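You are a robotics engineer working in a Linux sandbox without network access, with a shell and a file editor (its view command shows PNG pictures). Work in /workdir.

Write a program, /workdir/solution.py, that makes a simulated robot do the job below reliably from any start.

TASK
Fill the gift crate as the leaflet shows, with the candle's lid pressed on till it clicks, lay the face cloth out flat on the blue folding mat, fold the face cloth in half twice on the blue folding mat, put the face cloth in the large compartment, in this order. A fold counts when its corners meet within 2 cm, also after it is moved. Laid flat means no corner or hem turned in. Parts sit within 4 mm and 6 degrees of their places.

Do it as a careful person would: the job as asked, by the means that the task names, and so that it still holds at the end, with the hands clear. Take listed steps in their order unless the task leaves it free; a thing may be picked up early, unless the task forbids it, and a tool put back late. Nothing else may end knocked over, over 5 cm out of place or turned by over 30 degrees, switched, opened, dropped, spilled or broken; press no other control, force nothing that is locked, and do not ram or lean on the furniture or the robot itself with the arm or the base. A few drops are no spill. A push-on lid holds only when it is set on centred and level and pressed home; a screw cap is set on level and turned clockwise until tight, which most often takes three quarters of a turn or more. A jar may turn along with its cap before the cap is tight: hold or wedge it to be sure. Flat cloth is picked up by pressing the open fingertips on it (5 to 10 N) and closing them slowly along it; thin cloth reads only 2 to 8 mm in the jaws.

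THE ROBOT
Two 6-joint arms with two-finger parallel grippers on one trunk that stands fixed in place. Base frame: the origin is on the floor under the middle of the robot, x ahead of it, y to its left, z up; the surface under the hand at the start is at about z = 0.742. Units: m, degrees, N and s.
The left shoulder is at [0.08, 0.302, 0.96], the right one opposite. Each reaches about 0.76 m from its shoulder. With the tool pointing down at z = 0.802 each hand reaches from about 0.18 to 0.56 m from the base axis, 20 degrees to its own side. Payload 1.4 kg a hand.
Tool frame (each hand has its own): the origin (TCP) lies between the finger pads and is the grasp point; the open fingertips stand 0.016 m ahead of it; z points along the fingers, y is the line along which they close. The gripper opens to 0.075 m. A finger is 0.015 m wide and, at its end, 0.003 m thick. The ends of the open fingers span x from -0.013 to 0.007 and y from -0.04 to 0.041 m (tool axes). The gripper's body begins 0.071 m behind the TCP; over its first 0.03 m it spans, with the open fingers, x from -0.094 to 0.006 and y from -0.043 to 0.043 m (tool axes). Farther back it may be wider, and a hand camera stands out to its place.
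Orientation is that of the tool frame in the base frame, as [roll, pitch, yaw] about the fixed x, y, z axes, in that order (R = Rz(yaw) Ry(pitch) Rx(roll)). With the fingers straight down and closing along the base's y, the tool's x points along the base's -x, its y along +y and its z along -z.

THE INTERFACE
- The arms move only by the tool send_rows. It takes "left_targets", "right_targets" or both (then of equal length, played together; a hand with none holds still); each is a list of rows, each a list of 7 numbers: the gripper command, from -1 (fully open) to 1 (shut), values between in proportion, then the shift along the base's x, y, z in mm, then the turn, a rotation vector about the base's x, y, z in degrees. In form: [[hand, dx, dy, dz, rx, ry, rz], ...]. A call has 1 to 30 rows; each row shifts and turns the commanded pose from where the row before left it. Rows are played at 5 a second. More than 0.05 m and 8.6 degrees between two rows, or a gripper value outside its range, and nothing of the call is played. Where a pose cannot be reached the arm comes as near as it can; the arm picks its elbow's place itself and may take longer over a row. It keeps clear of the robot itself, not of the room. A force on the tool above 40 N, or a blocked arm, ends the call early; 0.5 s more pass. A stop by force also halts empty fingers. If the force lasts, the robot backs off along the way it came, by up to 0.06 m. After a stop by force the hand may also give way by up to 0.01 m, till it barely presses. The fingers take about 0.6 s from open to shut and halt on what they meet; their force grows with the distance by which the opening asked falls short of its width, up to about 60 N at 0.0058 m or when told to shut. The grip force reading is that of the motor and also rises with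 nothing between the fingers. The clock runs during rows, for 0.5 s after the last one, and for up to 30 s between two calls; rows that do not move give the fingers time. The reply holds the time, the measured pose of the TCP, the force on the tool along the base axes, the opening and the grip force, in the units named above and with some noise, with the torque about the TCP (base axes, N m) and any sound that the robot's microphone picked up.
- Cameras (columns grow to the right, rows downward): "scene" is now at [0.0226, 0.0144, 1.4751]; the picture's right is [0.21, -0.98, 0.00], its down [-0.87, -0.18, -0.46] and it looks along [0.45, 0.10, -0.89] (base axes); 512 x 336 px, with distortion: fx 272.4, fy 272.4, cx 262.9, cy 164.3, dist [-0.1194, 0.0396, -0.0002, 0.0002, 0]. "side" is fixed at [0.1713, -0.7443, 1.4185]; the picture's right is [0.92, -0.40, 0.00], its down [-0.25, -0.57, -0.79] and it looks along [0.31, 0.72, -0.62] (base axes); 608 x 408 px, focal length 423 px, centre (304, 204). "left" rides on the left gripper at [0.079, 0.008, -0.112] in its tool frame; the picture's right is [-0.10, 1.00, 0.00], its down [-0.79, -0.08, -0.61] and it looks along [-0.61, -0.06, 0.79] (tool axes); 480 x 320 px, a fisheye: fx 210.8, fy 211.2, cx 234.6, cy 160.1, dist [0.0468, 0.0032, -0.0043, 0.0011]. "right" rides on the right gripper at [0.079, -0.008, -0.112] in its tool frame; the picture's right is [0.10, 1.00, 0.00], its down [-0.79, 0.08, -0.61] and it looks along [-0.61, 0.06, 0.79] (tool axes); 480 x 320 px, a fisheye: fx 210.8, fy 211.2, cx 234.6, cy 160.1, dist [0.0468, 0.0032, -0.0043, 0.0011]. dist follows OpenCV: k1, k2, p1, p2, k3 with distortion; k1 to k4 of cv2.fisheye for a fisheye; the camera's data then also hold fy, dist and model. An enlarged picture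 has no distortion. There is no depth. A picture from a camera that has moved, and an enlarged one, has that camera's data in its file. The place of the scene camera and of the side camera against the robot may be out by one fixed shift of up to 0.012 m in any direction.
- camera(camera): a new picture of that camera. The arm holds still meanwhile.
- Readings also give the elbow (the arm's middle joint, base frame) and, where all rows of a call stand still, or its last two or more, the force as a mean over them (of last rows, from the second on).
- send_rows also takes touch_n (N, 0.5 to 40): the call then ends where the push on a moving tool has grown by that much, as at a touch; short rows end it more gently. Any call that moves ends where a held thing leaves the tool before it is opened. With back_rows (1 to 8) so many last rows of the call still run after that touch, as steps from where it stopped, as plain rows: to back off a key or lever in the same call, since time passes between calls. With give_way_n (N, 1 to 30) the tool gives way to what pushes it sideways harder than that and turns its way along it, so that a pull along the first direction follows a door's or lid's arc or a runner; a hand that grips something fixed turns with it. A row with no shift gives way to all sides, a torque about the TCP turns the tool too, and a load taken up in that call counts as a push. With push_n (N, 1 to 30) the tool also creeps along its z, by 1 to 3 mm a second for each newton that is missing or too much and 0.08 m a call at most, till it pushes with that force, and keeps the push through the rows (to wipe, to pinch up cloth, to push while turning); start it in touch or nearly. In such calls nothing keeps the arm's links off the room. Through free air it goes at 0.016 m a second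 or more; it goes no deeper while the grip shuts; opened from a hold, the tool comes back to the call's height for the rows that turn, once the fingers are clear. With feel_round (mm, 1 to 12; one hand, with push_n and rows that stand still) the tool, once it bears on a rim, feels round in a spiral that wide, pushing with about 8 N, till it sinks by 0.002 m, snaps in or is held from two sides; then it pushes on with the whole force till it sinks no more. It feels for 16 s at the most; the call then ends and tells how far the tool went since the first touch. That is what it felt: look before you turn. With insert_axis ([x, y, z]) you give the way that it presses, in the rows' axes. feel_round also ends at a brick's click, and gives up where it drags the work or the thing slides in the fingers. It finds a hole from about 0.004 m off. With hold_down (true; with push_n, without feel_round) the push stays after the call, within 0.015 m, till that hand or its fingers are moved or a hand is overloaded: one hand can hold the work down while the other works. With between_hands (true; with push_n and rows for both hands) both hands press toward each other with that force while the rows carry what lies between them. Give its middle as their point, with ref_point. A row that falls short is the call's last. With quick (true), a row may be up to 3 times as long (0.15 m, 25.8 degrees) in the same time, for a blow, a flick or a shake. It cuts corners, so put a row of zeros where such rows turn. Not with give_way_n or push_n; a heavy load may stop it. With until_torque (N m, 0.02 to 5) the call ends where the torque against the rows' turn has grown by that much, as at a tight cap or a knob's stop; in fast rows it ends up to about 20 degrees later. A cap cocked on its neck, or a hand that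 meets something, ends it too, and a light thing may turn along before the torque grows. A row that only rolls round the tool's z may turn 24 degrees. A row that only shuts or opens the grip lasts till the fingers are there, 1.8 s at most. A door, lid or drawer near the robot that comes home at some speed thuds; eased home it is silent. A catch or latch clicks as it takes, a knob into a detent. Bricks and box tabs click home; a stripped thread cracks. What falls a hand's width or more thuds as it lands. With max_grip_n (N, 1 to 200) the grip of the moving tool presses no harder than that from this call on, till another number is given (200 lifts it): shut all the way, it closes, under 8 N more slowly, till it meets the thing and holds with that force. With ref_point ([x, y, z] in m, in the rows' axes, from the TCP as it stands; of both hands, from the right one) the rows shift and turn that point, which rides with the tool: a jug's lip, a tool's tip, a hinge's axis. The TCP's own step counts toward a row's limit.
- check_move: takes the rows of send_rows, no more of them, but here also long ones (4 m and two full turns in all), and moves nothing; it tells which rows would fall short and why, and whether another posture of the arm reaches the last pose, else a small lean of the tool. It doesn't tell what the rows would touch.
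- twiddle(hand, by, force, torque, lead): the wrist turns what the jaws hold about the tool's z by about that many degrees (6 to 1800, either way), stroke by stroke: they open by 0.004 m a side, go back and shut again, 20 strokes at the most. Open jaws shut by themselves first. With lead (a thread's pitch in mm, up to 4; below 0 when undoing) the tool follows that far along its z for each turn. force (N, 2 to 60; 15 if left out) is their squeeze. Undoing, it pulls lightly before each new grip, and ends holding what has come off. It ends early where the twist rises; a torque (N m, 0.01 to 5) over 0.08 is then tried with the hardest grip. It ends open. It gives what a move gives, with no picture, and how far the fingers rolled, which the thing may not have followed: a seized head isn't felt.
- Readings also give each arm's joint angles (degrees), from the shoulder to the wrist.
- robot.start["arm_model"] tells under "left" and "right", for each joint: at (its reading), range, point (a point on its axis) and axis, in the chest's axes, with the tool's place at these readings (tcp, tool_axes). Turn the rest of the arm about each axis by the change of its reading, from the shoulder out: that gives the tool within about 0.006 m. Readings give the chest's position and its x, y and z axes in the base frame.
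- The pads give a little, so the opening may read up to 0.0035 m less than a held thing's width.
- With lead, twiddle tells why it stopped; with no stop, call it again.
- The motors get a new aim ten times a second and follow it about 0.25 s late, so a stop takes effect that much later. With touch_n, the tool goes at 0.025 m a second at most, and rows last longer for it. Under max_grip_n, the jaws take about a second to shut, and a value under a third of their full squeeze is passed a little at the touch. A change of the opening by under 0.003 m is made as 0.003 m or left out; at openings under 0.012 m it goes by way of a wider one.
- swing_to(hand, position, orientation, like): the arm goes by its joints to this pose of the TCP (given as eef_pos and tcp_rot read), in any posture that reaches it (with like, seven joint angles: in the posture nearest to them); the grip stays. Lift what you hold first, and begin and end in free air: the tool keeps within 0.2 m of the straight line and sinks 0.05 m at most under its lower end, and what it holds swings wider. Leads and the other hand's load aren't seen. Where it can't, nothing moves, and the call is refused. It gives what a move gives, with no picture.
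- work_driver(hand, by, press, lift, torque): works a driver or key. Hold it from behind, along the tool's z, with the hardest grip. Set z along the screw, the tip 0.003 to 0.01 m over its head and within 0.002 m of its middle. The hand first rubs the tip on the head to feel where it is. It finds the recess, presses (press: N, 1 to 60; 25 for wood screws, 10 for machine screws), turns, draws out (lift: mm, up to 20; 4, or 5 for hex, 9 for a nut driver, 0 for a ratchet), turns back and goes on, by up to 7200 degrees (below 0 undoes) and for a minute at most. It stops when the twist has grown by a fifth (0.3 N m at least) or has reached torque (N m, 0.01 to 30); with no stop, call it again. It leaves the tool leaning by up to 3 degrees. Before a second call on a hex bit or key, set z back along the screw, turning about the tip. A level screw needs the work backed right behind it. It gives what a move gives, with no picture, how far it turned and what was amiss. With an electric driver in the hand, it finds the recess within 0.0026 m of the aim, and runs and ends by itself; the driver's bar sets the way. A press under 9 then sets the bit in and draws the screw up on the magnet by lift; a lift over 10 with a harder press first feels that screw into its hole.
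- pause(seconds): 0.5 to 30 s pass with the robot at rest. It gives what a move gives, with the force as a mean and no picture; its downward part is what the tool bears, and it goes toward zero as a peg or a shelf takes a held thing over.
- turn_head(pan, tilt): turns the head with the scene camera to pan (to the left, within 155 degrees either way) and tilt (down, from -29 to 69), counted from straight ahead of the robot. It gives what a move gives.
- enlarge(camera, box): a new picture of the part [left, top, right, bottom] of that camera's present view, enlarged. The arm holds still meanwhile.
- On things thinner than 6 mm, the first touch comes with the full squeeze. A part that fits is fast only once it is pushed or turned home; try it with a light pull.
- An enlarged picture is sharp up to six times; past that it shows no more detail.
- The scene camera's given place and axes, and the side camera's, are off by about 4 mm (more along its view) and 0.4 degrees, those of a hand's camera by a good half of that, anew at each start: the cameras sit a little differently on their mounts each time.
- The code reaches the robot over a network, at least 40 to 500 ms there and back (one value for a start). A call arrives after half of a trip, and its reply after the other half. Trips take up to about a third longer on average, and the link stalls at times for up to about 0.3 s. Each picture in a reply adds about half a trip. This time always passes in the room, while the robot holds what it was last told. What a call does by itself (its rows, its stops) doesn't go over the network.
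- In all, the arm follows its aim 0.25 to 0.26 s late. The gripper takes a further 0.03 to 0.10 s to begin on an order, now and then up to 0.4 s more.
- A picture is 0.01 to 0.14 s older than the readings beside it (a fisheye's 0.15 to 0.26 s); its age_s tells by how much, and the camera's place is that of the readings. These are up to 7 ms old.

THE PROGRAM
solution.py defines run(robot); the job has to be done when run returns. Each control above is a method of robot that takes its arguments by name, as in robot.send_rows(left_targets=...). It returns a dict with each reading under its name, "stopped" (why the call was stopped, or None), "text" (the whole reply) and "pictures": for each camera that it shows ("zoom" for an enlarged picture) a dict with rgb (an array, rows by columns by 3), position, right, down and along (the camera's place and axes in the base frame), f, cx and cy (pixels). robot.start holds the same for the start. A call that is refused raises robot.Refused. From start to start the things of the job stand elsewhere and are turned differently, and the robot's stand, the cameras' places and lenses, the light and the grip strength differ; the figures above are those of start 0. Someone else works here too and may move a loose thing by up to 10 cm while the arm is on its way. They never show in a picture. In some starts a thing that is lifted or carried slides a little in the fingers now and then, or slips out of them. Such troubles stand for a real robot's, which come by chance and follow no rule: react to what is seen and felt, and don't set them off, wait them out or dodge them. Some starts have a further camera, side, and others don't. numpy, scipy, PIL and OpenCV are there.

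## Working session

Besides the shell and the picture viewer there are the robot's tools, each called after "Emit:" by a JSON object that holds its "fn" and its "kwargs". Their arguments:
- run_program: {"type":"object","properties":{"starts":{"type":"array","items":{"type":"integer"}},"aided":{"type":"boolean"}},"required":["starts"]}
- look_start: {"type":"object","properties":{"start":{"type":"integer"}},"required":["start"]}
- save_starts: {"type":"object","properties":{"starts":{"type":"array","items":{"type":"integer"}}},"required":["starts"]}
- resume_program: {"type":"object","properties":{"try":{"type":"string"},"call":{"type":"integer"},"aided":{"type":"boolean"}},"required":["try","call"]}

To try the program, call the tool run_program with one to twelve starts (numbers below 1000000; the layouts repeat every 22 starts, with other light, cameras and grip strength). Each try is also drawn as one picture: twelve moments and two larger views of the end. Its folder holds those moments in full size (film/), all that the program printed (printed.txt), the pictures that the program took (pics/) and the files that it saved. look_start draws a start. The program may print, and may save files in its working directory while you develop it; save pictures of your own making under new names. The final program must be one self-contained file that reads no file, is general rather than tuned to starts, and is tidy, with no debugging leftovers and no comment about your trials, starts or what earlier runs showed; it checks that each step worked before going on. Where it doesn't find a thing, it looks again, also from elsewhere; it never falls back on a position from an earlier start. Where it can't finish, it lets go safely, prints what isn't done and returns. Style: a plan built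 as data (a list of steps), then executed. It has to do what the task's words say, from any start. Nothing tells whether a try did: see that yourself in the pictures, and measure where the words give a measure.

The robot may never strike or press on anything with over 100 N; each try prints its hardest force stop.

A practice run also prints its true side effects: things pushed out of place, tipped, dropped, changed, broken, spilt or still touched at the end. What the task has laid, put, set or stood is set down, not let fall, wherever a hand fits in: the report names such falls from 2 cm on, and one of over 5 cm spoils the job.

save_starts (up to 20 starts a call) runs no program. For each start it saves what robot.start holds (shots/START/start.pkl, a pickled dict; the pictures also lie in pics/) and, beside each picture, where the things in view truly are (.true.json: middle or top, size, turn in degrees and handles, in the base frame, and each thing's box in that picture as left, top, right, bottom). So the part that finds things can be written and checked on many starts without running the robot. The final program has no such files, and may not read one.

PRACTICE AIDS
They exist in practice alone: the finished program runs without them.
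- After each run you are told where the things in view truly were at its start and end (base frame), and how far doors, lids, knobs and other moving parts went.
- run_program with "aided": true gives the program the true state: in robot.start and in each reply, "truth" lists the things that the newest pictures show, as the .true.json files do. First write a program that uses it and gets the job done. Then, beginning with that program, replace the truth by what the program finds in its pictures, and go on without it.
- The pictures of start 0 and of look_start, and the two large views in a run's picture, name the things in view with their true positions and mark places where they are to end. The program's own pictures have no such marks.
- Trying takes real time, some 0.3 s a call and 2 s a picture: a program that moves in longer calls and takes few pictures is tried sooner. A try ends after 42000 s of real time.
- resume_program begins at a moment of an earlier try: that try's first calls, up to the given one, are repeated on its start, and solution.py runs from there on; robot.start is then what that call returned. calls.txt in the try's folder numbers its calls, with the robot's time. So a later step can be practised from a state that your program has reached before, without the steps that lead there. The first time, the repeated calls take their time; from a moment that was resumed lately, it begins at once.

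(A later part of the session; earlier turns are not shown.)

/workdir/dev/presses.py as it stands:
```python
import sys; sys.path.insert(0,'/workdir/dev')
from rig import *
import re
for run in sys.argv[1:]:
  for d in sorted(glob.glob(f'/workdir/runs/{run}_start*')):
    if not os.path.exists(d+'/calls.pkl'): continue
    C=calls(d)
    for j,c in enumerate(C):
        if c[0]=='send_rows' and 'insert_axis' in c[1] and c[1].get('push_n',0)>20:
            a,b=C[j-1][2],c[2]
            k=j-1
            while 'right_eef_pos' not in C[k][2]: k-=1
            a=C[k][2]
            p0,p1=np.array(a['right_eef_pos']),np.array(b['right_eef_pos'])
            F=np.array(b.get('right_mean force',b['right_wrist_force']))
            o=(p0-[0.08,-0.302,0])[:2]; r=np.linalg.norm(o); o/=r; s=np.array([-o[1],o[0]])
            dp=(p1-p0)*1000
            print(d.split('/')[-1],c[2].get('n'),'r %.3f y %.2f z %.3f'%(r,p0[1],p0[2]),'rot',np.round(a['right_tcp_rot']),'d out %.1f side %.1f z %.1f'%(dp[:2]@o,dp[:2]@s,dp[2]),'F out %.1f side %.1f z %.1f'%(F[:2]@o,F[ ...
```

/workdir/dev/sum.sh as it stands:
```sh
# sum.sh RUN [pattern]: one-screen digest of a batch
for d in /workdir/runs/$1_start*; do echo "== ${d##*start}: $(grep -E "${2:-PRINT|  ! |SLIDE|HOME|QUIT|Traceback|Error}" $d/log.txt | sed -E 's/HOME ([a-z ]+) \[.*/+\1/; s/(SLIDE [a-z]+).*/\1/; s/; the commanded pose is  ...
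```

Emit:
{"fn": "run_program", "kwargs": {"starts": [617,618,619,622,623,625,626,629,630,632,635,637], "aided": true}}

```text
start 617: the program ran to its end; ended at 663 s after 383 calls; force stops 0; side effects: none; picture: runs/048_start617/film.png
truly, at the start (base frame, m): crate divider middle [0.518, -0.563, 0.771], turned -19.0 degrees; cork insert middle [0.735, -0.475, 0.753], turned -21.0 degrees; shower gel bottle middle [0.674, 0.194, 0.781], turned 164.0 degrees; lotion bottle middle [0.609, 0.199, 0.781], turned 159.0 degrees; lip balm stick middle [0.59, 0.278, 0.774], turned 96.0 degrees; bath salts jar middle [0.764, 0.165, 0.771], turned 20.0 degrees; travel candle middle [0.686, -0.052, 0.762], turned -70.0 degrees; candle lid middle [0.553, 0.367, 0.746], turned -74.0 degrees; face cloth middle [0.386, 0.28, 0.762], its own corners [[0.428, 0.344, 0.748], [0.336, 0.302, 0.743], [0.338, 0.146, 0.743], [0.487, 0.314, 0.745]], 33% lying open; blue folding mat top [0.48, -0.085, 0.742], turned -90.0 degrees; large compartment top [0.445, -0.38, 0.745], turned -90.0 degrees; gift crate middle [0.48, -0.38, 0.763], turned -90.0 degrees
truly, at the end (base frame, m): crate divider middle [0.545, -0.379, 0.772], turned -90.0 degrees; cork insert middle [0.585, -0.377, 0.759], turned -90.0 degrees; shower gel bottle middle [0.586, -0.303, 0.799], turned 114.0 degrees; lotion bottle middle [0.586, -0.338, 0.799], turned 89.0 degrees; lip balm stick middle [0.586, -0.369, 0.792], turned 9.0 degrees; bath salts jar middle [0.586, -0.401, 0.789], turned -173.0 degrees; travel candle middle [0.583, -0.447, 0.783], turned -91.0 degrees; candle lid middle [0.579, -0.448, 0.803], turned 144.0 degrees; face cloth middle [0.386, 0.28, 0.762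], its own corners [[0.428, 0.344, 0.748], [0.336, 0.302, 0.743], [0.338, 0.146, 0.743], [0.487, 0.314, 0.745]], 33% lying open; blue folding mat top [0.48, -0.085, 0.742], turned -90.0 degrees; large compartment top [0.445, -0.379, 0.745], turned -90.0 degrees; gift crate middle [0.48, -0.379, 0.763], turned -90.0 degrees; divider holder middle [0.518, -0.563, 0.748], turned -19.0 degrees; yellow ribbon spool middle [0.386, 0.845, 0.77], turned -90.0 degrees; purple ribbon spool middle [0.438, 0.845, 0.77], turned -90.0 degrees

start 618: the program ran to its end; ended at 581 s after 448 calls; force stops 0; side effects: none; picture: runs/048_start618/film.png
truly, at the start (base frame, m): crate divider middle [0.449, -0.425, 0.771], turned 16.0 degrees; cork insert middle [0.763, -0.239, 0.753], turned -32.0 degrees; shower gel bottle middle [0.683, 0.18, 0.781], turned -94.0 degrees; lotion bottle middle [0.539, 0.352, 0.781], turned -173.0 degrees; lip balm stick middle [0.556, 0.415, 0.774], turned 67.0 degrees; bath salts jar middle [0.701, 0.359, 0.771], turned -90.0 degrees; travel candle middle [0.635, 0.474, 0.762], turned -21.0 degrees; candle lid middle [0.501, 0.478, 0.746], turned -23.0 degrees; face cloth middle [0.382, 0.375, 0.761], its own corners [[0.411, 0.445, 0.748], [0.327, 0.389, 0.743], [0.354, 0.234, 0.745], [0.475, 0.428, 0.744]], 33% lying open; blue folding mat top [0.48, 0.065, 0.742], turned -90.0 degrees; large compartment top [0.445, -0.23, 0.745], turned -90.0 degrees; gift crate middle [0.48, -0.23, 0.763], turned -90.0 degrees
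truly, at the end (base frame, m): crate divider middle [0.546, -0.232, 0.772], turned 90.0 degrees; cork insert middle [0.586, -0.233, 0.759], turned -90.0 degrees; shower gel bottle middle [0.587, -0.158, 0.799], turned -89.0 degrees; lotion bottle middle [0.586, -0.193, 0.799], turned 74.0 degrees; lip balm stick middle [0.586, -0.224, 0.792], turned -2.0 degrees; bath salts jar middle [0.586, -0.257, 0.789], turned -180.0 degrees; travel candle middle [0.585, -0.302, 0.78], turned -136.0 degrees; candle lid middle [0.585, -0.302, 0.801], turned -87.0 degrees; face cloth middle [0.382, 0.375, 0.761], its own corners [[0.411, 0.445, 0.748], [0.327, 0.389, 0.743], [0.354, 0.234, 0.745], [0.475, 0.428, 0.744]], 33% lying open; blue folding mat top [0.48, 0.065, 0.742], turned -90.0 degrees; large compartment top [0.446, -0.232, 0.745], turned -90.0 degrees; divider holder middle [0.449, -0.426, 0.748], turned 16.0 degrees; gift crate middle [0.481, -0.232, 0.763], turned -90.0 degrees

start 619: the program ran to its end; ended at 870 s after 462 calls; force stops 0; side effects: none; picture: runs/048_start619/film.png
truly, at the start (base frame, m): crate divider middle [0.36, -0.335, 0.771], turned 7.0 degrees; cork insert middle [0.632, -0.236, 0.753], turned -86.0 degrees; shower gel bottle middle [0.53, 0.546, 0.781], turned -115.0 degrees; lotion bottle middle [0.652, 0.186, 0.781], turned -167.0 degrees; lip balm stick middle [0.662, 0.047, 0.774], turned 157.0 degrees; bath salts jar middle [0.465, 0.551, 0.771], turned 179.0 degrees; travel candle middle [0.49, 0.371, 0.762], turned -37.0 degrees; candle lid middle [0.644, 0.48, 0.746], turned -135.0 degrees; face cloth middle [0.331, 0.354, 0.763], its own corners [[0.355, 0.427, 0.743], [0.283, 0.362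, 0.743], [0.308, 0.214, 0.745], [0.428, 0.409, 0.745]], 33% lying open; blue folding mat top [0.43, 0.115, 0.742], turned -90.0 degrees; large compartment top [0.395, -0.18, 0.745], turned -90.0 degrees; divider holder middle [0.36, -0.335, 0.748], turned 7.0 degrees; gift crate middle [0.43, -0.18, 0.763], turned -90.0 degrees
truly, at the end (base frame, m): crate divider middle [0.495, -0.181, 0.772], turned 90.0 degrees; cork insert middle [0.535, -0.181, 0.759], turned -90.0 degrees; shower gel bottle middle [0.536, -0.107, 0.799], turned 154.0 degrees; lotion bottle middle [0.536, -0.142, 0.799], turned -177.0 degrees; lip balm stick middle [0.536, -0.171, 0.792], turned 5.0 degrees; bath salts jar middle [0.536, -0.205, 0.789], turned 109.0 degrees; travel candle middle [0.535, -0.249, 0.78], turned -96.0 degrees; candle lid middle [0.535, -0.249, 0.801], turned -163.0 degrees; face cloth middle [0.331, 0.354, 0.763], its own corners [[0.355, 0.427, 0.743], [0.283, 0.362, 0.743], [0.308, 0.214, 0.745], [0.428, 0.409, 0.745]], 33% lying open; blue folding mat top [0.43, 0.115, 0.742], turned -90.0 degrees; large compartment top [0.395, -0.18, 0.745], turned -90.0 degrees; divider holder middle [0.361, -0.339, 0.748], turned 8.0 degrees; gift crate middle [0.43, -0.18, 0.763], turned -90.0 degrees

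start 622: the program ran to its end; ended at 661 s after 349 calls; force stops 0; side effects: none; picture: runs/048_start622/film.png
truly, at the start (base frame, m): crate divider middle [0.491, -0.414, 0.771], turned -17.0 degrees; cork insert middle [0.766, -0.209, 0.753], turned -171.0 degrees; shower gel bottle middle [0.643, 0.303, 0.781], turned -177.0 degrees; lotion bottle middle [0.716, 0.438, 0.781], turned -16.0 degrees; lip balm stick middle [0.533, 0.373, 0.774], turned -174.0 degrees; bath salts jar middle [0.697, 0.184, 0.771], turned -45.0 degrees; travel candle middle [0.556, 0.29, 0.762], turned -104.0 degrees; candle lid middle [0.702, 0.284, 0.746], turned -54.0 degrees; face cloth middle [0.365, 0.35, 0.763], its own corners [[0.411, 0.401, 0.743], [0.32, 0.369, 0.743], [0.309, 0.222, 0.743], [0.469, 0.378, 0.744]], 31% lying open; blue folding mat top [0.48, 0.065, 0.742], turned -90.0 degrees; large compartment top [0.445, -0.23, 0.745], turned -90.0 degrees; gift crate middle [0.48, -0.23, 0.763], turned -90.0 degrees
truly, at the end (base frame, m): crate divider middle [0.546, -0.23, 0.772], turned 90.0 degrees; cork insert middle [0.586, -0.23, 0.759], turned -90.0 degrees; shower gel bottle middle [0.587, -0.155, 0.799], turned 103.0 degrees; lotion bottle middle [0.587, -0.191, 0.799], turned -61.0 degrees; lip balm stick middle [0.587, -0.222, 0.792], turned 94.0 degrees; bath salts jar middle [0.587, -0.256, 0.789], turned 10.0 degrees; travel candle middle [0.587, -0.3, 0.78], turned 167.0 degrees; candle lid middle [0.587, -0.3, 0.801], turned -94.0 degrees; face cloth middle [0.365, 0.35, 0.763], its own corners [[0.411, 0.401, 0.743], [0.32, 0.369, 0.743], [0.309, 0.222, 0.743], [0.469, 0.378, 0.744]], 31% lying open; blue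 folding mat top [0.48, 0.065, 0.742], turned -90.0 degrees; large compartment top [0.446, -0.23, 0.745], turned -90.0 degrees; divider holder middle [0.491, -0.414, 0.748], turned -17.0 degrees; gift crate middle [0.481, -0.23, 0.763], turned -90.0 degrees

start 623: the program ran to its end; ended at 758 s after 489 calls; force stops 0; side effects: none; picture: runs/048_start623/film.png
truly, at the start (base frame, m): crate divider middle [0.467, -0.516, 0.771], turned 16.0 degrees; cork insert middle [0.721, -0.439, 0.753], turned -53.0 degrees; shower gel bottle middle [0.657, 0.296, 0.781], turned 41.0 degrees; lotion bottle middle [0.585, 0.409, 0.781], turned 53.0 degrees; lip balm stick middle [0.567, 0.256, 0.774], turned -76.0 degrees; bath salts jar middle [0.603, 0.209, 0.771], turned 86.0 degrees; travel candle middle [0.696, 0.026, 0.762], turned -3.0 degrees; candle lid middle [0.526, 0.198, 0.746], turned 0.0 degrees; face cloth middle [0.367, 0.273, 0.762], its own corners [[0.399, 0.346, 0.743], [0.318, 0.29, 0.743], [0.327, 0.138, 0.743], [0.47, 0.311, 0.744]], 33% lying open; blue folding mat top [0.48, -0.035, 0.742], turned -90.0 degrees; large compartment top [0.445, -0.33, 0.745], turned -90.0 degrees; gift crate middle [0.48, -0.33, 0.763], turned -90.0 degrees
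truly, at the end (base frame, m): crate divider middle [0.545, -0.329, 0.772], turned -90.0 degrees; cork insert middle [0.585, -0.328, 0.759], turned -90.0 degrees; shower gel bottle middle [0.586, -0.253, 0.799], turned -152.0 degrees; lotion bottle middle [0.586, -0.29, 0.799], turned -36.0 degrees; lip balm stick middle [0.586, -0.32, 0.792], turned -146.0 degrees; bath salts jar middle [0.586, -0.353, 0.789], turned 16.0 degrees; travel candle middle [0.585, -0.398, 0.78], turned -58.0 degrees; candle lid middle [0.585, -0.398, 0.801], turned -23.0 degrees; face cloth middle [0.367, 0.273, 0.762], its own corners [[0.399, 0.346, 0.743], [0.318, 0.29, 0.743], [0.327, 0.138, 0.743], [0.47, 0.311, 0.744]], 33% lying open; blue folding mat top [0.48, -0.035, 0.742], turned -90.0 degrees; large compartment top [0.445, -0.33, 0.745], turned -90.0 degrees; divider holder middle [0.468, -0.517, 0.748], turned 16.0 degrees; gift crate middle [0.48, -0.33, 0.763], turned -90.0 degrees

start 625: the program ran to its end; ended at 639 s after 426 calls; force stops 0; side effects: none; picture: runs/048_start625/film.png
truly, at the start (base frame, m): crate divider middle [0.441, -0.428, 0.771], turned 5.0 degrees; cork insert middle [0.747, -0.381, 0.753], turned -156.0 degrees; shower gel bottle middle [0.566, 0.204, 0.781], turned -168.0 degrees; lotion bottle middle [0.656, 0.24, 0.781], turned 2.0 degrees; lip balm stick middle [0.513, 0.265, 0.774], turned 69.0 degrees; bath salts jar middle [0.589, 0.319, 0.771], turned -40.0 degrees; travel candle middle [0.424, 0.47, 0.762], turned 136.0 degrees; candle lid middle [0.688, 0.123, 0.746], turned -75.0 degrees; face cloth middle [0.386, 0.272, 0.761], its own corners [[0.414, 0.344, 0.748], [0.332, 0.286, 0.743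], [0.359, 0.132, 0.745], [0.481, 0.324, 0.745]], 34% lying open; blue folding mat top [0.48, 0.015, 0.742], turned -90.0 degrees; large compartment top [0.445, -0.28, 0.745], turned -90.0 degrees; gift crate middle [0.48, -0.28, 0.763], turned -90.0 degrees
truly, at the end (base frame, m): crate divider middle [0.546, -0.282, 0.772], turned 90.0 degrees; cork insert middle [0.586, -0.281, 0.759], turned -90.0 degrees; shower gel bottle middle [0.586, -0.207, 0.799], turned -89.0 degrees; lotion bottle middle [0.586, -0.242, 0.799], turned 39.0 degrees; lip balm stick middle [0.586, -0.273, 0.792], turned -11.0 degrees; bath salts jar middle [0.586, -0.307, 0.789], turned -90.0 degrees; travel candle middle [0.586, -0.349, 0.78], turned 26.0 degrees; candle lid middle [0.586, -0.349, 0.801], turned -85.0 degrees; face cloth middle [0.386, 0.272, 0.761], its own corners [[0.414, 0.344, 0.748], [0.332, 0.286, 0.743], [0.359, 0.132, 0.745], [0.481, 0.324, 0.745]], 34% lying open; blue folding mat top [0.48, 0.015, 0.742], turned -90.0 degrees; large compartment top [0.446, -0.281, 0.745], turned -90.0 degrees; divider holder middle [0.441, -0.428, 0.748], turned 6.0 degrees; gift crate middle [0.481, -0.281, 0.763], turned -90.0 degrees

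start 626: the program ran to its end; ended at 600 s after 381 calls; force stops 0; side effects: none; picture: runs/048_start626/film.png
truly, at the start (base frame, m): crate divider middle [0.47, -0.513, 0.771], turned -11.0 degrees; cork insert middle [0.757, -0.342, 0.753], turned -124.0 degrees; shower gel bottle middle [0.688, 0.084, 0.781], turned -81.0 degrees; lotion bottle middle [0.603, 0.291, 0.781], turned 101.0 degrees; lip balm stick middle [0.694, -0.013, 0.774], turned 128.0 degrees; bath salts jar middle [0.577, 0.389, 0.771], turned 108.0 degrees; travel candle middle [0.544, 0.177, 0.762], turned -53.0 degrees; candle lid middle [0.662, 0.281, 0.746], turned 7.0 degrees; face cloth middle [0.364, 0.276, 0.763], its own corners [[0.399, 0.346, 0.743], [0.321, 0.289, 0.743], [0.329, 0.142, 0.743], [0.469, 0.309, 0.745]], 32% lying open; blue folding mat top [0.48, -0.035, 0.742], turned -90.0 degrees; large compartment top [0.445, -0.33, 0.745], turned -90.0 degrees; gift crate middle [0.48, -0.33, 0.763], turned -90.0 degrees
truly, at the end (base frame, m): crate divider middle [0.545, -0.329, 0.772], turned -90.0 degrees; cork insert middle [0.585, -0.328, 0.759], turned -90.0 degrees; shower gel bottle middle [0.586, -0.254, 0.799], turned -101.0 degrees; lotion bottle middle [0.585, -0.289, 0.799], turned 11.0 degrees; lip balm stick middle [0.586, -0.319, 0.792], turned 36.0 degrees; bath salts jar middle [0.586, -0.353, 0.789], turned 19.0 degrees; travel candle middle [0.585, -0.397, 0.78], turned -134.0 degrees; candle lid middle [0.585, -0.397, 0.801], turned -11.0 degrees; face cloth middle [0.364, 0.276, 0.763], its own corners [[0.399, 0.346, 0.743], [0.321, 0.289, 0.743], [0.329, 0.142, 0.743], [0.469, 0.309, 0.745]], 32% lying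 open; blue folding mat top [0.48, -0.035, 0.742], turned -90.0 degrees; large compartment top [0.445, -0.329, 0.745], turned -90.0 degrees; divider holder middle [0.47, -0.514, 0.748], turned -10.0 degrees; gift crate middle [0.48, -0.329, 0.763], turned -90.0 degrees

start 629: the program ran to its end; ended at 834 s after 506 calls; force stops 0; side effects: none; picture: runs/048_start629/film.png
truly, at the start (base frame, m): crate divider middle [0.524, -0.565, 0.771], turned -5.0 degrees; cork insert middle [0.786, -0.465, 0.753], turned -167.0 degrees; shower gel bottle middle [0.522, 0.387, 0.781], turned -131.0 degrees; lotion bottle middle [0.713, 0.278, 0.781], turned 52.0 degrees; lip balm stick middle [0.703, 0.21, 0.774], turned 68.0 degrees; bath salts jar middle [0.656, 0.131, 0.771], turned -142.0 degrees; travel candle middle [0.592, 0.277, 0.762], turned -68.0 degrees; candle lid middle [0.719, -0.077, 0.746], turned -7.0 degrees; face cloth middle [0.48, 0.156, 0.761], its own corners [[0.507, 0.229, 0.747], [0.427, 0.169, 0.743], [0.452, 0.016, 0.745], [0.577, 0.206, 0.747]], 34% lying open; blue folding mat top [0.53, -0.085, 0.742], turned -90.0 degrees; large compartment top [0.495, -0.38, 0.745], turned -90.0 degrees; gift crate middle [0.53, -0.38, 0.763], turned -90.0 degrees
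truly, at the end (base frame, m): crate divider middle [0.565, -0.401, 0.772], turned 90.0 degrees; cork insert middle [0.601, -0.4, 0.759], turned -90.0 degrees; shower gel bottle middle [0.522, 0.387, 0.781], turned -131.0 degrees; lotion bottle middle [0.713, 0.278, 0.781], turned 52.0 degrees; lip balm stick middle [0.721, 0.151, 0.749], turned -71.0 degrees; bath salts jar middle [0.656, 0.131, 0.771], turned -142.0 degrees; travel candle middle [0.593, 0.278, 0.762], turned -69.0 degrees; candle lid middle [0.719, -0.077, 0.746], turned -7.0 degrees; face cloth middle [0.48, 0.156, 0.761], its own corners [[0.507, 0.229, 0.747], [0.427, 0.169, 0.743], [0.452, 0.016, 0.745], [0.577, 0.206, 0.747]], 34% lying open; blue folding mat top [0.53, -0.085, 0.742], turned -90.0 degrees; large compartment top [0.464, -0.4, 0.745], turned -90.0 degrees; leaflet middle [0.862, -0.043, 0.873], turned -87.0 degrees; gift crate middle [0.499, -0.4, 0.763], turned -90.0 degrees; divider holder middle [0.524, -0.567, 0.748], turned -4.0 degrees

start 630: the program ran to its end; ended at 459 s after 291 calls; force stops 0; side effects: none; picture: runs/048_start630/film.png
truly, at the start (base frame, m): crate divider middle [0.392, -0.524, 0.771], turned 2.0 degrees; cork insert middle [0.672, -0.359, 0.753], turned -127.0 degrees; shower gel bottle middle [0.507, 0.294, 0.781], turned 132.0 degrees; lotion bottle middle [0.398, 0.392, 0.781], turned 53.0 degrees; lip balm stick middle [0.633, 0.007, 0.774], turned 132.0 degrees; bath salts jar middle [0.485, 0.393, 0.771], turned 82.0 degrees; travel candle middle [0.631, 0.369, 0.762], turned -114.0 degrees; candle lid middle [0.639, 0.213, 0.746], turned 31.0 degrees; face cloth middle [0.338, 0.249, 0.76], its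 own corners [[0.361, 0.32, 0.743], [0.282, 0.263, 0.743], [0.314, 0.106, 0.745], [0.436, 0.311, 0.744]], 36% lying open; blue folding mat top [0.43, -0.035, 0.742], turned -90.0 degrees; large compartment top [0.395, -0.33, 0.745], turned -90.0 degrees; gift crate middle [0.43, -0.33, 0.763], turned -90.0 degrees
truly, at the end (base frame, m): crate divider middle [0.495, -0.329, 0.772], turned -90.0 degrees; cork insert middle [0.535, -0.327, 0.759], turned -90.0 degrees; shower gel bottle middle [0.536, -0.254, 0.799], turned 54.0 degrees; lotion bottle middle [0.536, -0.289, 0.799], turned -49.0 degrees; lip balm stick middle [0.536, -0.32, 0.792], turned 65.0 degrees; bath salts jar middle [0.536, -0.352, 0.789], turned 32.0 degrees; travel candle middle [0.536, -0.396, 0.78], turned 145.0 degrees; candle lid middle [0.536, -0.396, 0.801], turned -94.0 degrees; face cloth middle [0.338, 0.249, 0.76], its own corners [[0.361, 0.32, 0.743], [0.282, 0.263, 0.743], [0.314, 0.106, 0.745], [0.436, 0.311, 0.744]], 36% lying open; blue folding mat top [0.43, -0.035, 0.742], turned -90.0 degrees; large compartment top [0.395, -0.329, 0.745], turned -90.0 degrees; divider holder middle [0.392, -0.524, 0.748], turned 2.0 degrees; gift crate middle [0.43, -0.329, 0.763], turned -90.0 degrees

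start 632: the program ran to its end; ended at 580 s after 372 calls; force stops 0; side effects: none; picture: runs/048_start632/film.png
truly, at the start (base frame, m): crate divider middle [0.441, -0.536, 0.771], turned 16.0 degrees; cork insert middle [0.72, -0.48, 0.753], turned 91.0 degrees; shower gel bottle middle [0.628, 0.219, 0.781], turned 54.0 degrees; lotion bottle middle [0.685, 0.044, 0.781], turned 51.0 degrees; lip balm stick middle [0.568, 0.139, 0.774], turned 83.0 degrees; bath salts jar middle [0.55, 0.219, 0.771], turned 166.0 degrees; travel candle middle [0.668, 0.104, 0.762], turned -144.0 degrees; candle lid middle [0.722, 0.223, 0.746], turned 1.0 degrees; face cloth middle [0.352, 0.164, 0.761], its own corners [[0.389, 0.231, 0.747], [0.3, 0.182, 0.743], [0.311, 0.024, 0.744], [0.451, 0.208, 0.744]], 33% lying open; blue folding mat top [0.48, -0.085, 0.742], turned -90.0 degrees; large compartment top [0.445, -0.38, 0.745], turned -90.0 degrees; gift crate middle [0.48, -0.38, 0.763], turned -90.0 degrees
truly, at the end (base frame, m): crate divider middle [0.522, -0.38, 0.772], turned -90.0 degrees; cork insert middle [0.561, -0.381, 0.759], turned -90.0 degrees; shower gel bottle middle [0.561, -0.306, 0.799], turned 58.0 degrees; lotion bottle middle [0.562, -0.342, 0.799], turned -18.0 degrees; lip balm stick middle [0.562, -0.373, 0.792], turned 14.0 degrees; bath salts jar middle [0.562, -0.406, 0.789], turned 96.0 degrees; travel candle middle [0.562, -0.45, 0.78], turned 125.0 degrees; candle lid middle [0.562, -0.45, 0.801], turned -129.0 degrees; face cloth middle [0.352, 0.164, 0.761], its own corners [[0.389, 0.231, 0.747], [0.3, 0.182, 0.743], [0.311, 0.024, 0.744], [0.451, 0.208, 0.744]], 34% lying open; blue folding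 mat top [0.48, -0.085, 0.742], turned -90.0 degrees; large compartment top [0.422, -0.381, 0.745], turned -90.0 degrees; divider holder middle [0.441, -0.537, 0.748], turned 16.0 degrees; gift crate middle [0.457, -0.381, 0.763], turned -90.0 degrees

start 635: the program ran to its end; ended at 720 s after 400 calls; force stops 0; side effects: none; picture: runs/048_start635/film.png
truly, at the start (base frame, m): crate divider middle [0.456, -0.486, 0.771], turned -16.0 degrees; cork insert middle [0.679, -0.195, 0.753], turned 92.0 degrees; shower gel bottle middle [0.435, 0.373, 0.781], turned 166.0 degrees; lotion bottle middle [0.525, 0.217, 0.781], turned -53.0 degrees; lip balm stick middle [0.693, 0.071, 0.774], turned 62.0 degrees; bath salts jar middle [0.588, 0.201, 0.771], turned 71.0 degrees; travel candle middle [0.684, 0.227, 0.762], turned 90.0 degrees; candle lid middle [0.783, 0.232, 0.746], turned 122.0 degrees; face cloth middle [0.372, 0.24, 0.761], its own corners [[0.408, 0.311, 0.743], [0.322, 0.257, 0.743], [0.328, 0.104, 0.745], [0.475, 0.279, 0.745]], 34% lying open; blue folding mat top [0.48, -0.035, 0.742], turned -90.0 degrees; large compartment top [0.445, -0.33, 0.745], turned -90.0 degrees; gift crate middle [0.48, -0.33, 0.763], turned -90.0 degrees
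truly, at the end (base frame, m): crate divider middle [0.547, -0.323, 0.772], turned -89.0 degrees; cork insert middle [0.586, -0.32, 0.759], turned -89.0 degrees; shower gel bottle middle [0.585, -0.245, 0.799], turned 67.0 degrees; lotion bottle middle [0.586, -0.28, 0.799], turned -132.0 degrees; lip balm stick middle [0.587, -0.312, 0.792], turned 100.0 degrees; bath salts jar middle [0.587, -0.345, 0.789], turned -10.0 degrees; travel candle middle [0.588, -0.389, 0.78], turned -81.0 degrees; candle lid middle [0.588, -0.389, 0.801], turned 92.0 degrees; face cloth middle [0.372, 0.24, 0.761], its own corners [[0.408, 0.311, 0.743], [0.322, 0.257, 0.743], [0.328, 0.104, 0.745], [0.475, 0.279, 0.745]], 34% lying open; blue folding mat top [0.48, -0.035, 0.742], turned -90.0 degrees; large compartment top [0.446, -0.325, 0.745], turned -89.0 degrees; divider holder middle [0.456, -0.485, 0.748], turned -15.0 degrees; gift crate middle [0.481, -0.324, 0.763], turned -89.0 degrees

start 637: the program ran to its end; ended at 503 s after 326 calls; force stops 0; side effects: none; picture: runs/048_start637/film.png
truly, at the start (base frame, m): crate divider middle [0.474, -0.491, 0.771], turned -22.0 degrees; cork insert middle [0.755, -0.397, 0.753], turned -78.0 degrees; shower gel bottle middle [0.549, 0.341, 0.781], turned 152.0 degrees; lotion bottle middle [0.511, 0.183, 0.781], turned 102.0 degrees; lip balm stick middle [0.535, 0.277, 0.774], turned 120.0 degrees; bath salts jar middle [0.662, -0.02, 0.772], turned 156.0 degrees; travel candle middle [0.612, 0.417, 0.762], turned -137.0 degrees; candle lid middle [0.625, 0.207, 0.746], turned -61.0 degrees; face cloth middle [0.368, 0.223, 0.762], its own corners [[0.378, 0.301, 0.748], [0.313, 0.224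, 0.743], [0.368, 0.081, 0.745], [0.445, 0.296, 0.744]], 33% lying open; blue folding mat top [0.48, -0.035, 0.742], turned -90.0 degrees; large compartment top [0.445, -0.33, 0.745], turned -90.0 degrees; gift crate middle [0.48, -0.33, 0.763], turned -90.0 degrees
truly, at the end (base frame, m): crate divider middle [0.546, -0.328, 0.772], turned -90.0 degrees; cork insert middle [0.585, -0.329, 0.759], turned -90.0 degrees; shower gel bottle middle [0.585, -0.254, 0.799], turned 64.0 degrees; lotion bottle middle [0.586, -0.29, 0.799], turned 41.0 degrees; lip balm stick middle [0.586, -0.32, 0.792], turned 31.0 degrees; bath salts jar middle [0.586, -0.353, 0.789], turned 146.0 degrees; travel candle middle [0.586, -0.397, 0.78], turned 123.0 degrees; candle lid middle [0.586, -0.397, 0.801], turned 179.0 degrees; face cloth middle [0.368, 0.223, 0.762], its own corners [[0.378, 0.301, 0.748], [0.313, 0.224, 0.743], [0.368, 0.081, 0.745], [0.445, 0.296, 0.744]], 33% lying open; blue folding mat top [0.48, -0.035, 0.742], turned -90.0 degrees; large compartment top [0.445, -0.329, 0.745], turned -90.0 degrees; divider holder middle [0.474, -0.49, 0.748], turned -22.0 degrees; gift crate middle [0.48, -0.329, 0.763], turned -90.0 degrees
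```

```bash
cd /workdir && python3 dev/presses.py 048 | cut -c1-200; bash dev/sum.sh 048 "PRINT|DROP|DRAG" | cut -c1-160 | head -120
```

```text
048_start617 377 r 0.523 y -0.45 z 0.824 rot [165.  -1.  75.] d out -7.7 side -1.2 z -14.2 F out -3.5 side -1.6 z 21.4 snap  t 4.8
048_start618 442 r 0.502 y -0.30 z 0.823 rot [172.   1.  91.] d out -7.5 side -1.0 z -18.2 F out -2.8 side -1.8 z 21.6 snap  t 4.6
048_start619 456 r 0.460 y -0.25 z 0.827 rot [174.   9. 154.] d out -5.4 side -0.6 z -10.4 F out -0.4 side -1.6 z 24.1 snap  t 4.6
048_start622 343 r 0.501 y -0.30 z 0.817 rot [168.   1.  92.] d out -7.0 side 1.0 z -16.7 F out -4.0 side -1.3 z 21.4 snap  t 4.9
048_start623 483 r 0.513 y -0.40 z 0.825 rot [170.  -0.  80.] d out -6.1 side -2.1 z -15.6 F out -2.5 side -1.8 z 21.5 snap  t 4.7
048_start626 375 r 0.513 y -0.40 z 0.823 rot [170.   1.  78.] d out -6.0 side -0.4 z -15.0 F out -2.6 side -1.1 z 21.4 snap  t 4.7
048_start630 285 r 0.465 y -0.40 z 0.824 rot [172.   5. 108.] d out -5.8 side -0.5 z -13.7 F out -1.4 side -1.8 z 23.1 snap  t 4.6
048_start632 304 r 0.502 y -0.45 z 0.819 rot [171.   2.  70.] d out -5.9 side -0.0 z -17.9 F out -1.7 side -1.2 z 20.4   t 4.6
048_start632 366 r 0.504 y -0.45 z 0.819 rot [172.   1.  70.] d out -5.2 side 0.6 z -14.6 F out -2.6 side -1.6 z 22.6 snap  t 4.6
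048_start635 394 r 0.519 y -0.39 z 0.829 rot [168.  -2.  80.] d out -7.3 side -2.4 z -13.7 F out -3.0 side -2.3 z 22.4 snap  t 4.7
048_start637 320 r 0.518 y -0.41 z 0.829 rot [166.   0.  78.] d out -7.0 side -0.1 z -11.9 F out -2.0 side -1.5 z 21.1 snap  t 4.7
== 617: [142 253s] DROP shower gel from r 0.619 [142 253s] PRINT shower gel: the held thing left the tool [182 320s] PRINT shower gel: a hand was stopped on its
== 618: [134 141s] PRINT insert: a hand was stopped on its way: stopped in row 14 (right hand): the held thing left the tool [231 277s] PRINT lotion: a hand was
== 619: [75 102s] DROP lip balm from r 0.647 [75 102s] PRINT lip balm: the held thing left the tool [135 196s] DROP lotion from r 0.598 [135 196s] PRINT lotion:
== 622: [138 251s] DROP lotion from r 0.666 [138 251s] PRINT lotion: the held thing left the tool [259 486s] DROP bath salts from r 0.641 [259 486s] PRINT bath 
== 623: [148 259s] DROP shower gel from r 0.604 [148 259s] PRINT shower gel: the held thing left the tool [208 366s] DROP candle from r 0.702 [208 366s] PRINT c
== 625: [107 122s] PRINT insert: the insert is no longer where it was [202 282s] DROP lotion from r 0.595 [202 282s] PRINT lotion: the held thing left the tool 
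== 626: [103 155s] DROP lip balm from r 0.696 [103 155s] PRINT lip balm: the held thing left the tool [201 313s] DROP shower gel from r 0.663 [201 313s] PRINT s
== 629: [143 236s] DROP lip balm from r 0.648 [143 236s] PRINT lip balm: the held thing left the tool [162 244s] DRAG lip balm [0.672 0.233 0.75 ] [ 0.93 0.38 -
== 630: [81 120s] DROP lip balm from r 0.635 [81 120s] PRINT lip balm: the held thing left the tool [291 458s] PRINT All steps are done. 
== 632: [137 213s] DROP lotion from r 0.685 [137 213s] PRINT lotion: the held thing left the tool [154 221s] DRAG lotion [0.69 0.031 0.756] [ 0.64 -0.77 -0.02] 
== 635: [116 179s] DROP lip balm from r 0.665 [116 179s] PRINT lip balm: the held thing left the tool [241 390s] DROP candle from r 0.621 [241 390s] PRINT candl
== 637: [205 342s] PRINT bath salts: the bath salts is no longer where it was [230 374s] DROP bath salts from r 0.653 [230 374s] PRINT bath salts: the held thin
```

```bash
cd /workdir && bash dev/lg.sh 048_617 360 390 | cut -c1-200; grep -n "def way_to_press" -B3 -A18 src/d_rig.py; cat dev/presses.py
```

```text
360 travel r [.364 -.002 .793] m 55.4 o .0543
361 lid q .76 [-1.2 1.6 1.7] .5° err [-4 2.3 4.6] lean .5/0
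362 r z .7646 off [-1.3 -.6 -.8] [-.1 .1 .1] F [ - 2] o .0543
362 SEIZE
363 grip {'right': (0.0, .0381, 31.6)}
363 SEAT
364 travel r [.571 -.438 .842] m 34.1 o .0381
365 lid q .86 [.2 -.6 .1] 1.0° err [.5 .5 2.3] lean 12.8/12
365 lid q .87 [.3 -.6 ] 1.0° err [.5 .4 2.2] lean 12.8/12
365 candle q .71 [2.1 -2.5 2.1] .1° err [1.4 -1.8 2.6] lean .1/1
365 rel [-4.5 1.2 28] lean 12.9 
366 r z .8307 off [-1.2 -.2 -1.3] [.1 .1 -.3] F [-3 1 ] o .0381
367 lid q .83 [ - -.1] .3° err [.2 .7 1.9] lean 12.0/12
367 lid q .82 [ - -.1] .3° err [.2 .7 1.9] lean 12.1/12
367 candle q .85 [-.3 .5 -.4] .2° err [1 -1.3 2.2] lean .1/1
367 rel [-3.5 -1 16] lean 12.0 
368 r z .8166 off [-1.1 1 -.4] [.2 .2 .1] F [-5 1 ] o .0381
369 lid q .83 [-.1  .1] .3° err [.2 .5 1.6] lean .6/2
369 lid q .82 [-.1 .1 .1] .4° err [.1 .6 1.7] lean .7/2
370 r z .8130 off [-.7 1.1 1.6] [-.1 .3 .2] F [4 - 2] o .0381
371 lid q .86 [-  ] .1° err [.5 .6 1.2] lean .2/2
371 lid q .86 [-  ] .1° err [.5 .6 1.2] lean .2/2
371 LET_GO
372 grip {'right': (0.0541, .054, .0)}
373 r z .8341 off [.5  -1.3] [-.1 -.3 .1] F [ -1 -2] o .054
373 PRESS
374 travel r [.577 -.444 .854] m 19.7 o .0003
375 lid q .65 [.8 -1.8 .1] .1° err [1.4 -1.2 1.3] lean .3/1
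376 r z .8237 off [.3 2.6 -.4] [.9 .1 ] F [2 -1 6] o .0003
377 ! send_rows None ['heard: snap']
377 PUSH [-.65 -.01 -.76] 20.1 F [-7.1, 1.5, 27.6] at [.5742, -.4468, .8098]
381 crate q .89 [-1.7 2 -] .0° err [.2 .5 -] yaw .3 lean .0/0
382 insert q .47 [-1.4 1.7 -] .1° err [.4 .6 -] yaw .3 lean .0/0
383 lid q .63 [-3.9 -3.4 .5] 4.4° err [2.4 -.6 -1.2] lean 4.5/10
383 lid q .64 [-5.9 -.5 -1.5] 4.6° err [2.5 -.8 -1.2] lean 4.3/10
383 HOME lid [  .5] {'centre': [.579, -.448, .803], 'yaw': 144.0, 'tilt': 10, 'foot_top_z': [.792, .814]}
383 PRINT All steps are done.
383 END wall 724 cpu 46
96-    def camera(self):
97-        return self.pose @ self.nominal_mount.nudged(self.errors[12:])
98-
99:    def way_to_press(self):
100-        """The way to move the command for a nearly upright push of the soft joints, and the share of that push along the way."""
101-        pose, points, axes = self.chain.frames(self.joints)
102-        levers = np.cross(axes, pose.p - points)
103-        give = levers.T / STIFFNESS @ levers
104-        way = unit(give @ -UP * (0.9, 0.9, 1))
105-        force = np.linalg.solve(give, way)
106-        return way, force @ way / -force[2]
107-
108-    def learn(self, camera):
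109-        """Refits the map with the camera's true pose at the present readings."""
110-        self.sightings.append((self.joints, camera))
111-        noise = np.repeat([0.0004, np.radians(0.09)], 3)
112-
113-        def misfit(errors):
114-            back = self.nominal_mount.nudged(errors[12:]).inv()
115-            return np.concatenate([self._true(q, errors).twist_to(seen @ back) / noise for q, seen in self.sightings])
116-
117-        self.errors = solve(misfit, self.PRIOR, self.errors, spread=6.0, rounds=3, usual=self.USUAL)
import sys; sys.path.insert(0,'/workdir/dev')
from rig import *
import re
for run in sys.argv[1:]:
  for d in sorted(glob.glob(f'/workdir/runs/{run}_start*')):
    if not os.path.exists(d+'/calls.pkl'): continue
    C=calls(d)
    for j,c in enumerate(C):
        if c[0]=='send_rows' and 'insert_axis' in c[1] and c[1].get('push_n',0)>20:
            a,b=C[j-1][2],c[2]
            k=j-1
            while 'right_eef_pos' not in C[k][2]: k-=1
            a=C[k][2]
            p0,p1=np.array(a['right_eef_pos']),np.array(b['right_eef_pos'])
            F=np.array(b.get('right_mean force',b['right_wrist_force']))
            o=(p0-[0.08,-0.302,0])[:2]; r=np.linalg.norm(o); o/=r; s=np.array([-o[1],o[0]])
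            dp=(p1-p0)*1000
            print(d.split('/')[-1],c[2].get('n'),'r %.3f y %.2f z %.3f'%(r,p0[1],p0[2]),'rot',np.round(a['right_tcp_rot']),'d out %.1f side %.1f z %.1f'%(dp[:2]@o,dp[:2]@s,dp[2]),'F out %.1f side %.1f z %.1f'%(F[:2]@o,F[:2]@s,F[2]),'snap' if 'snap' in b['text'] else '', b['stopped'] or '', 't %.1f'%(b['clock']-a['clock']))
```

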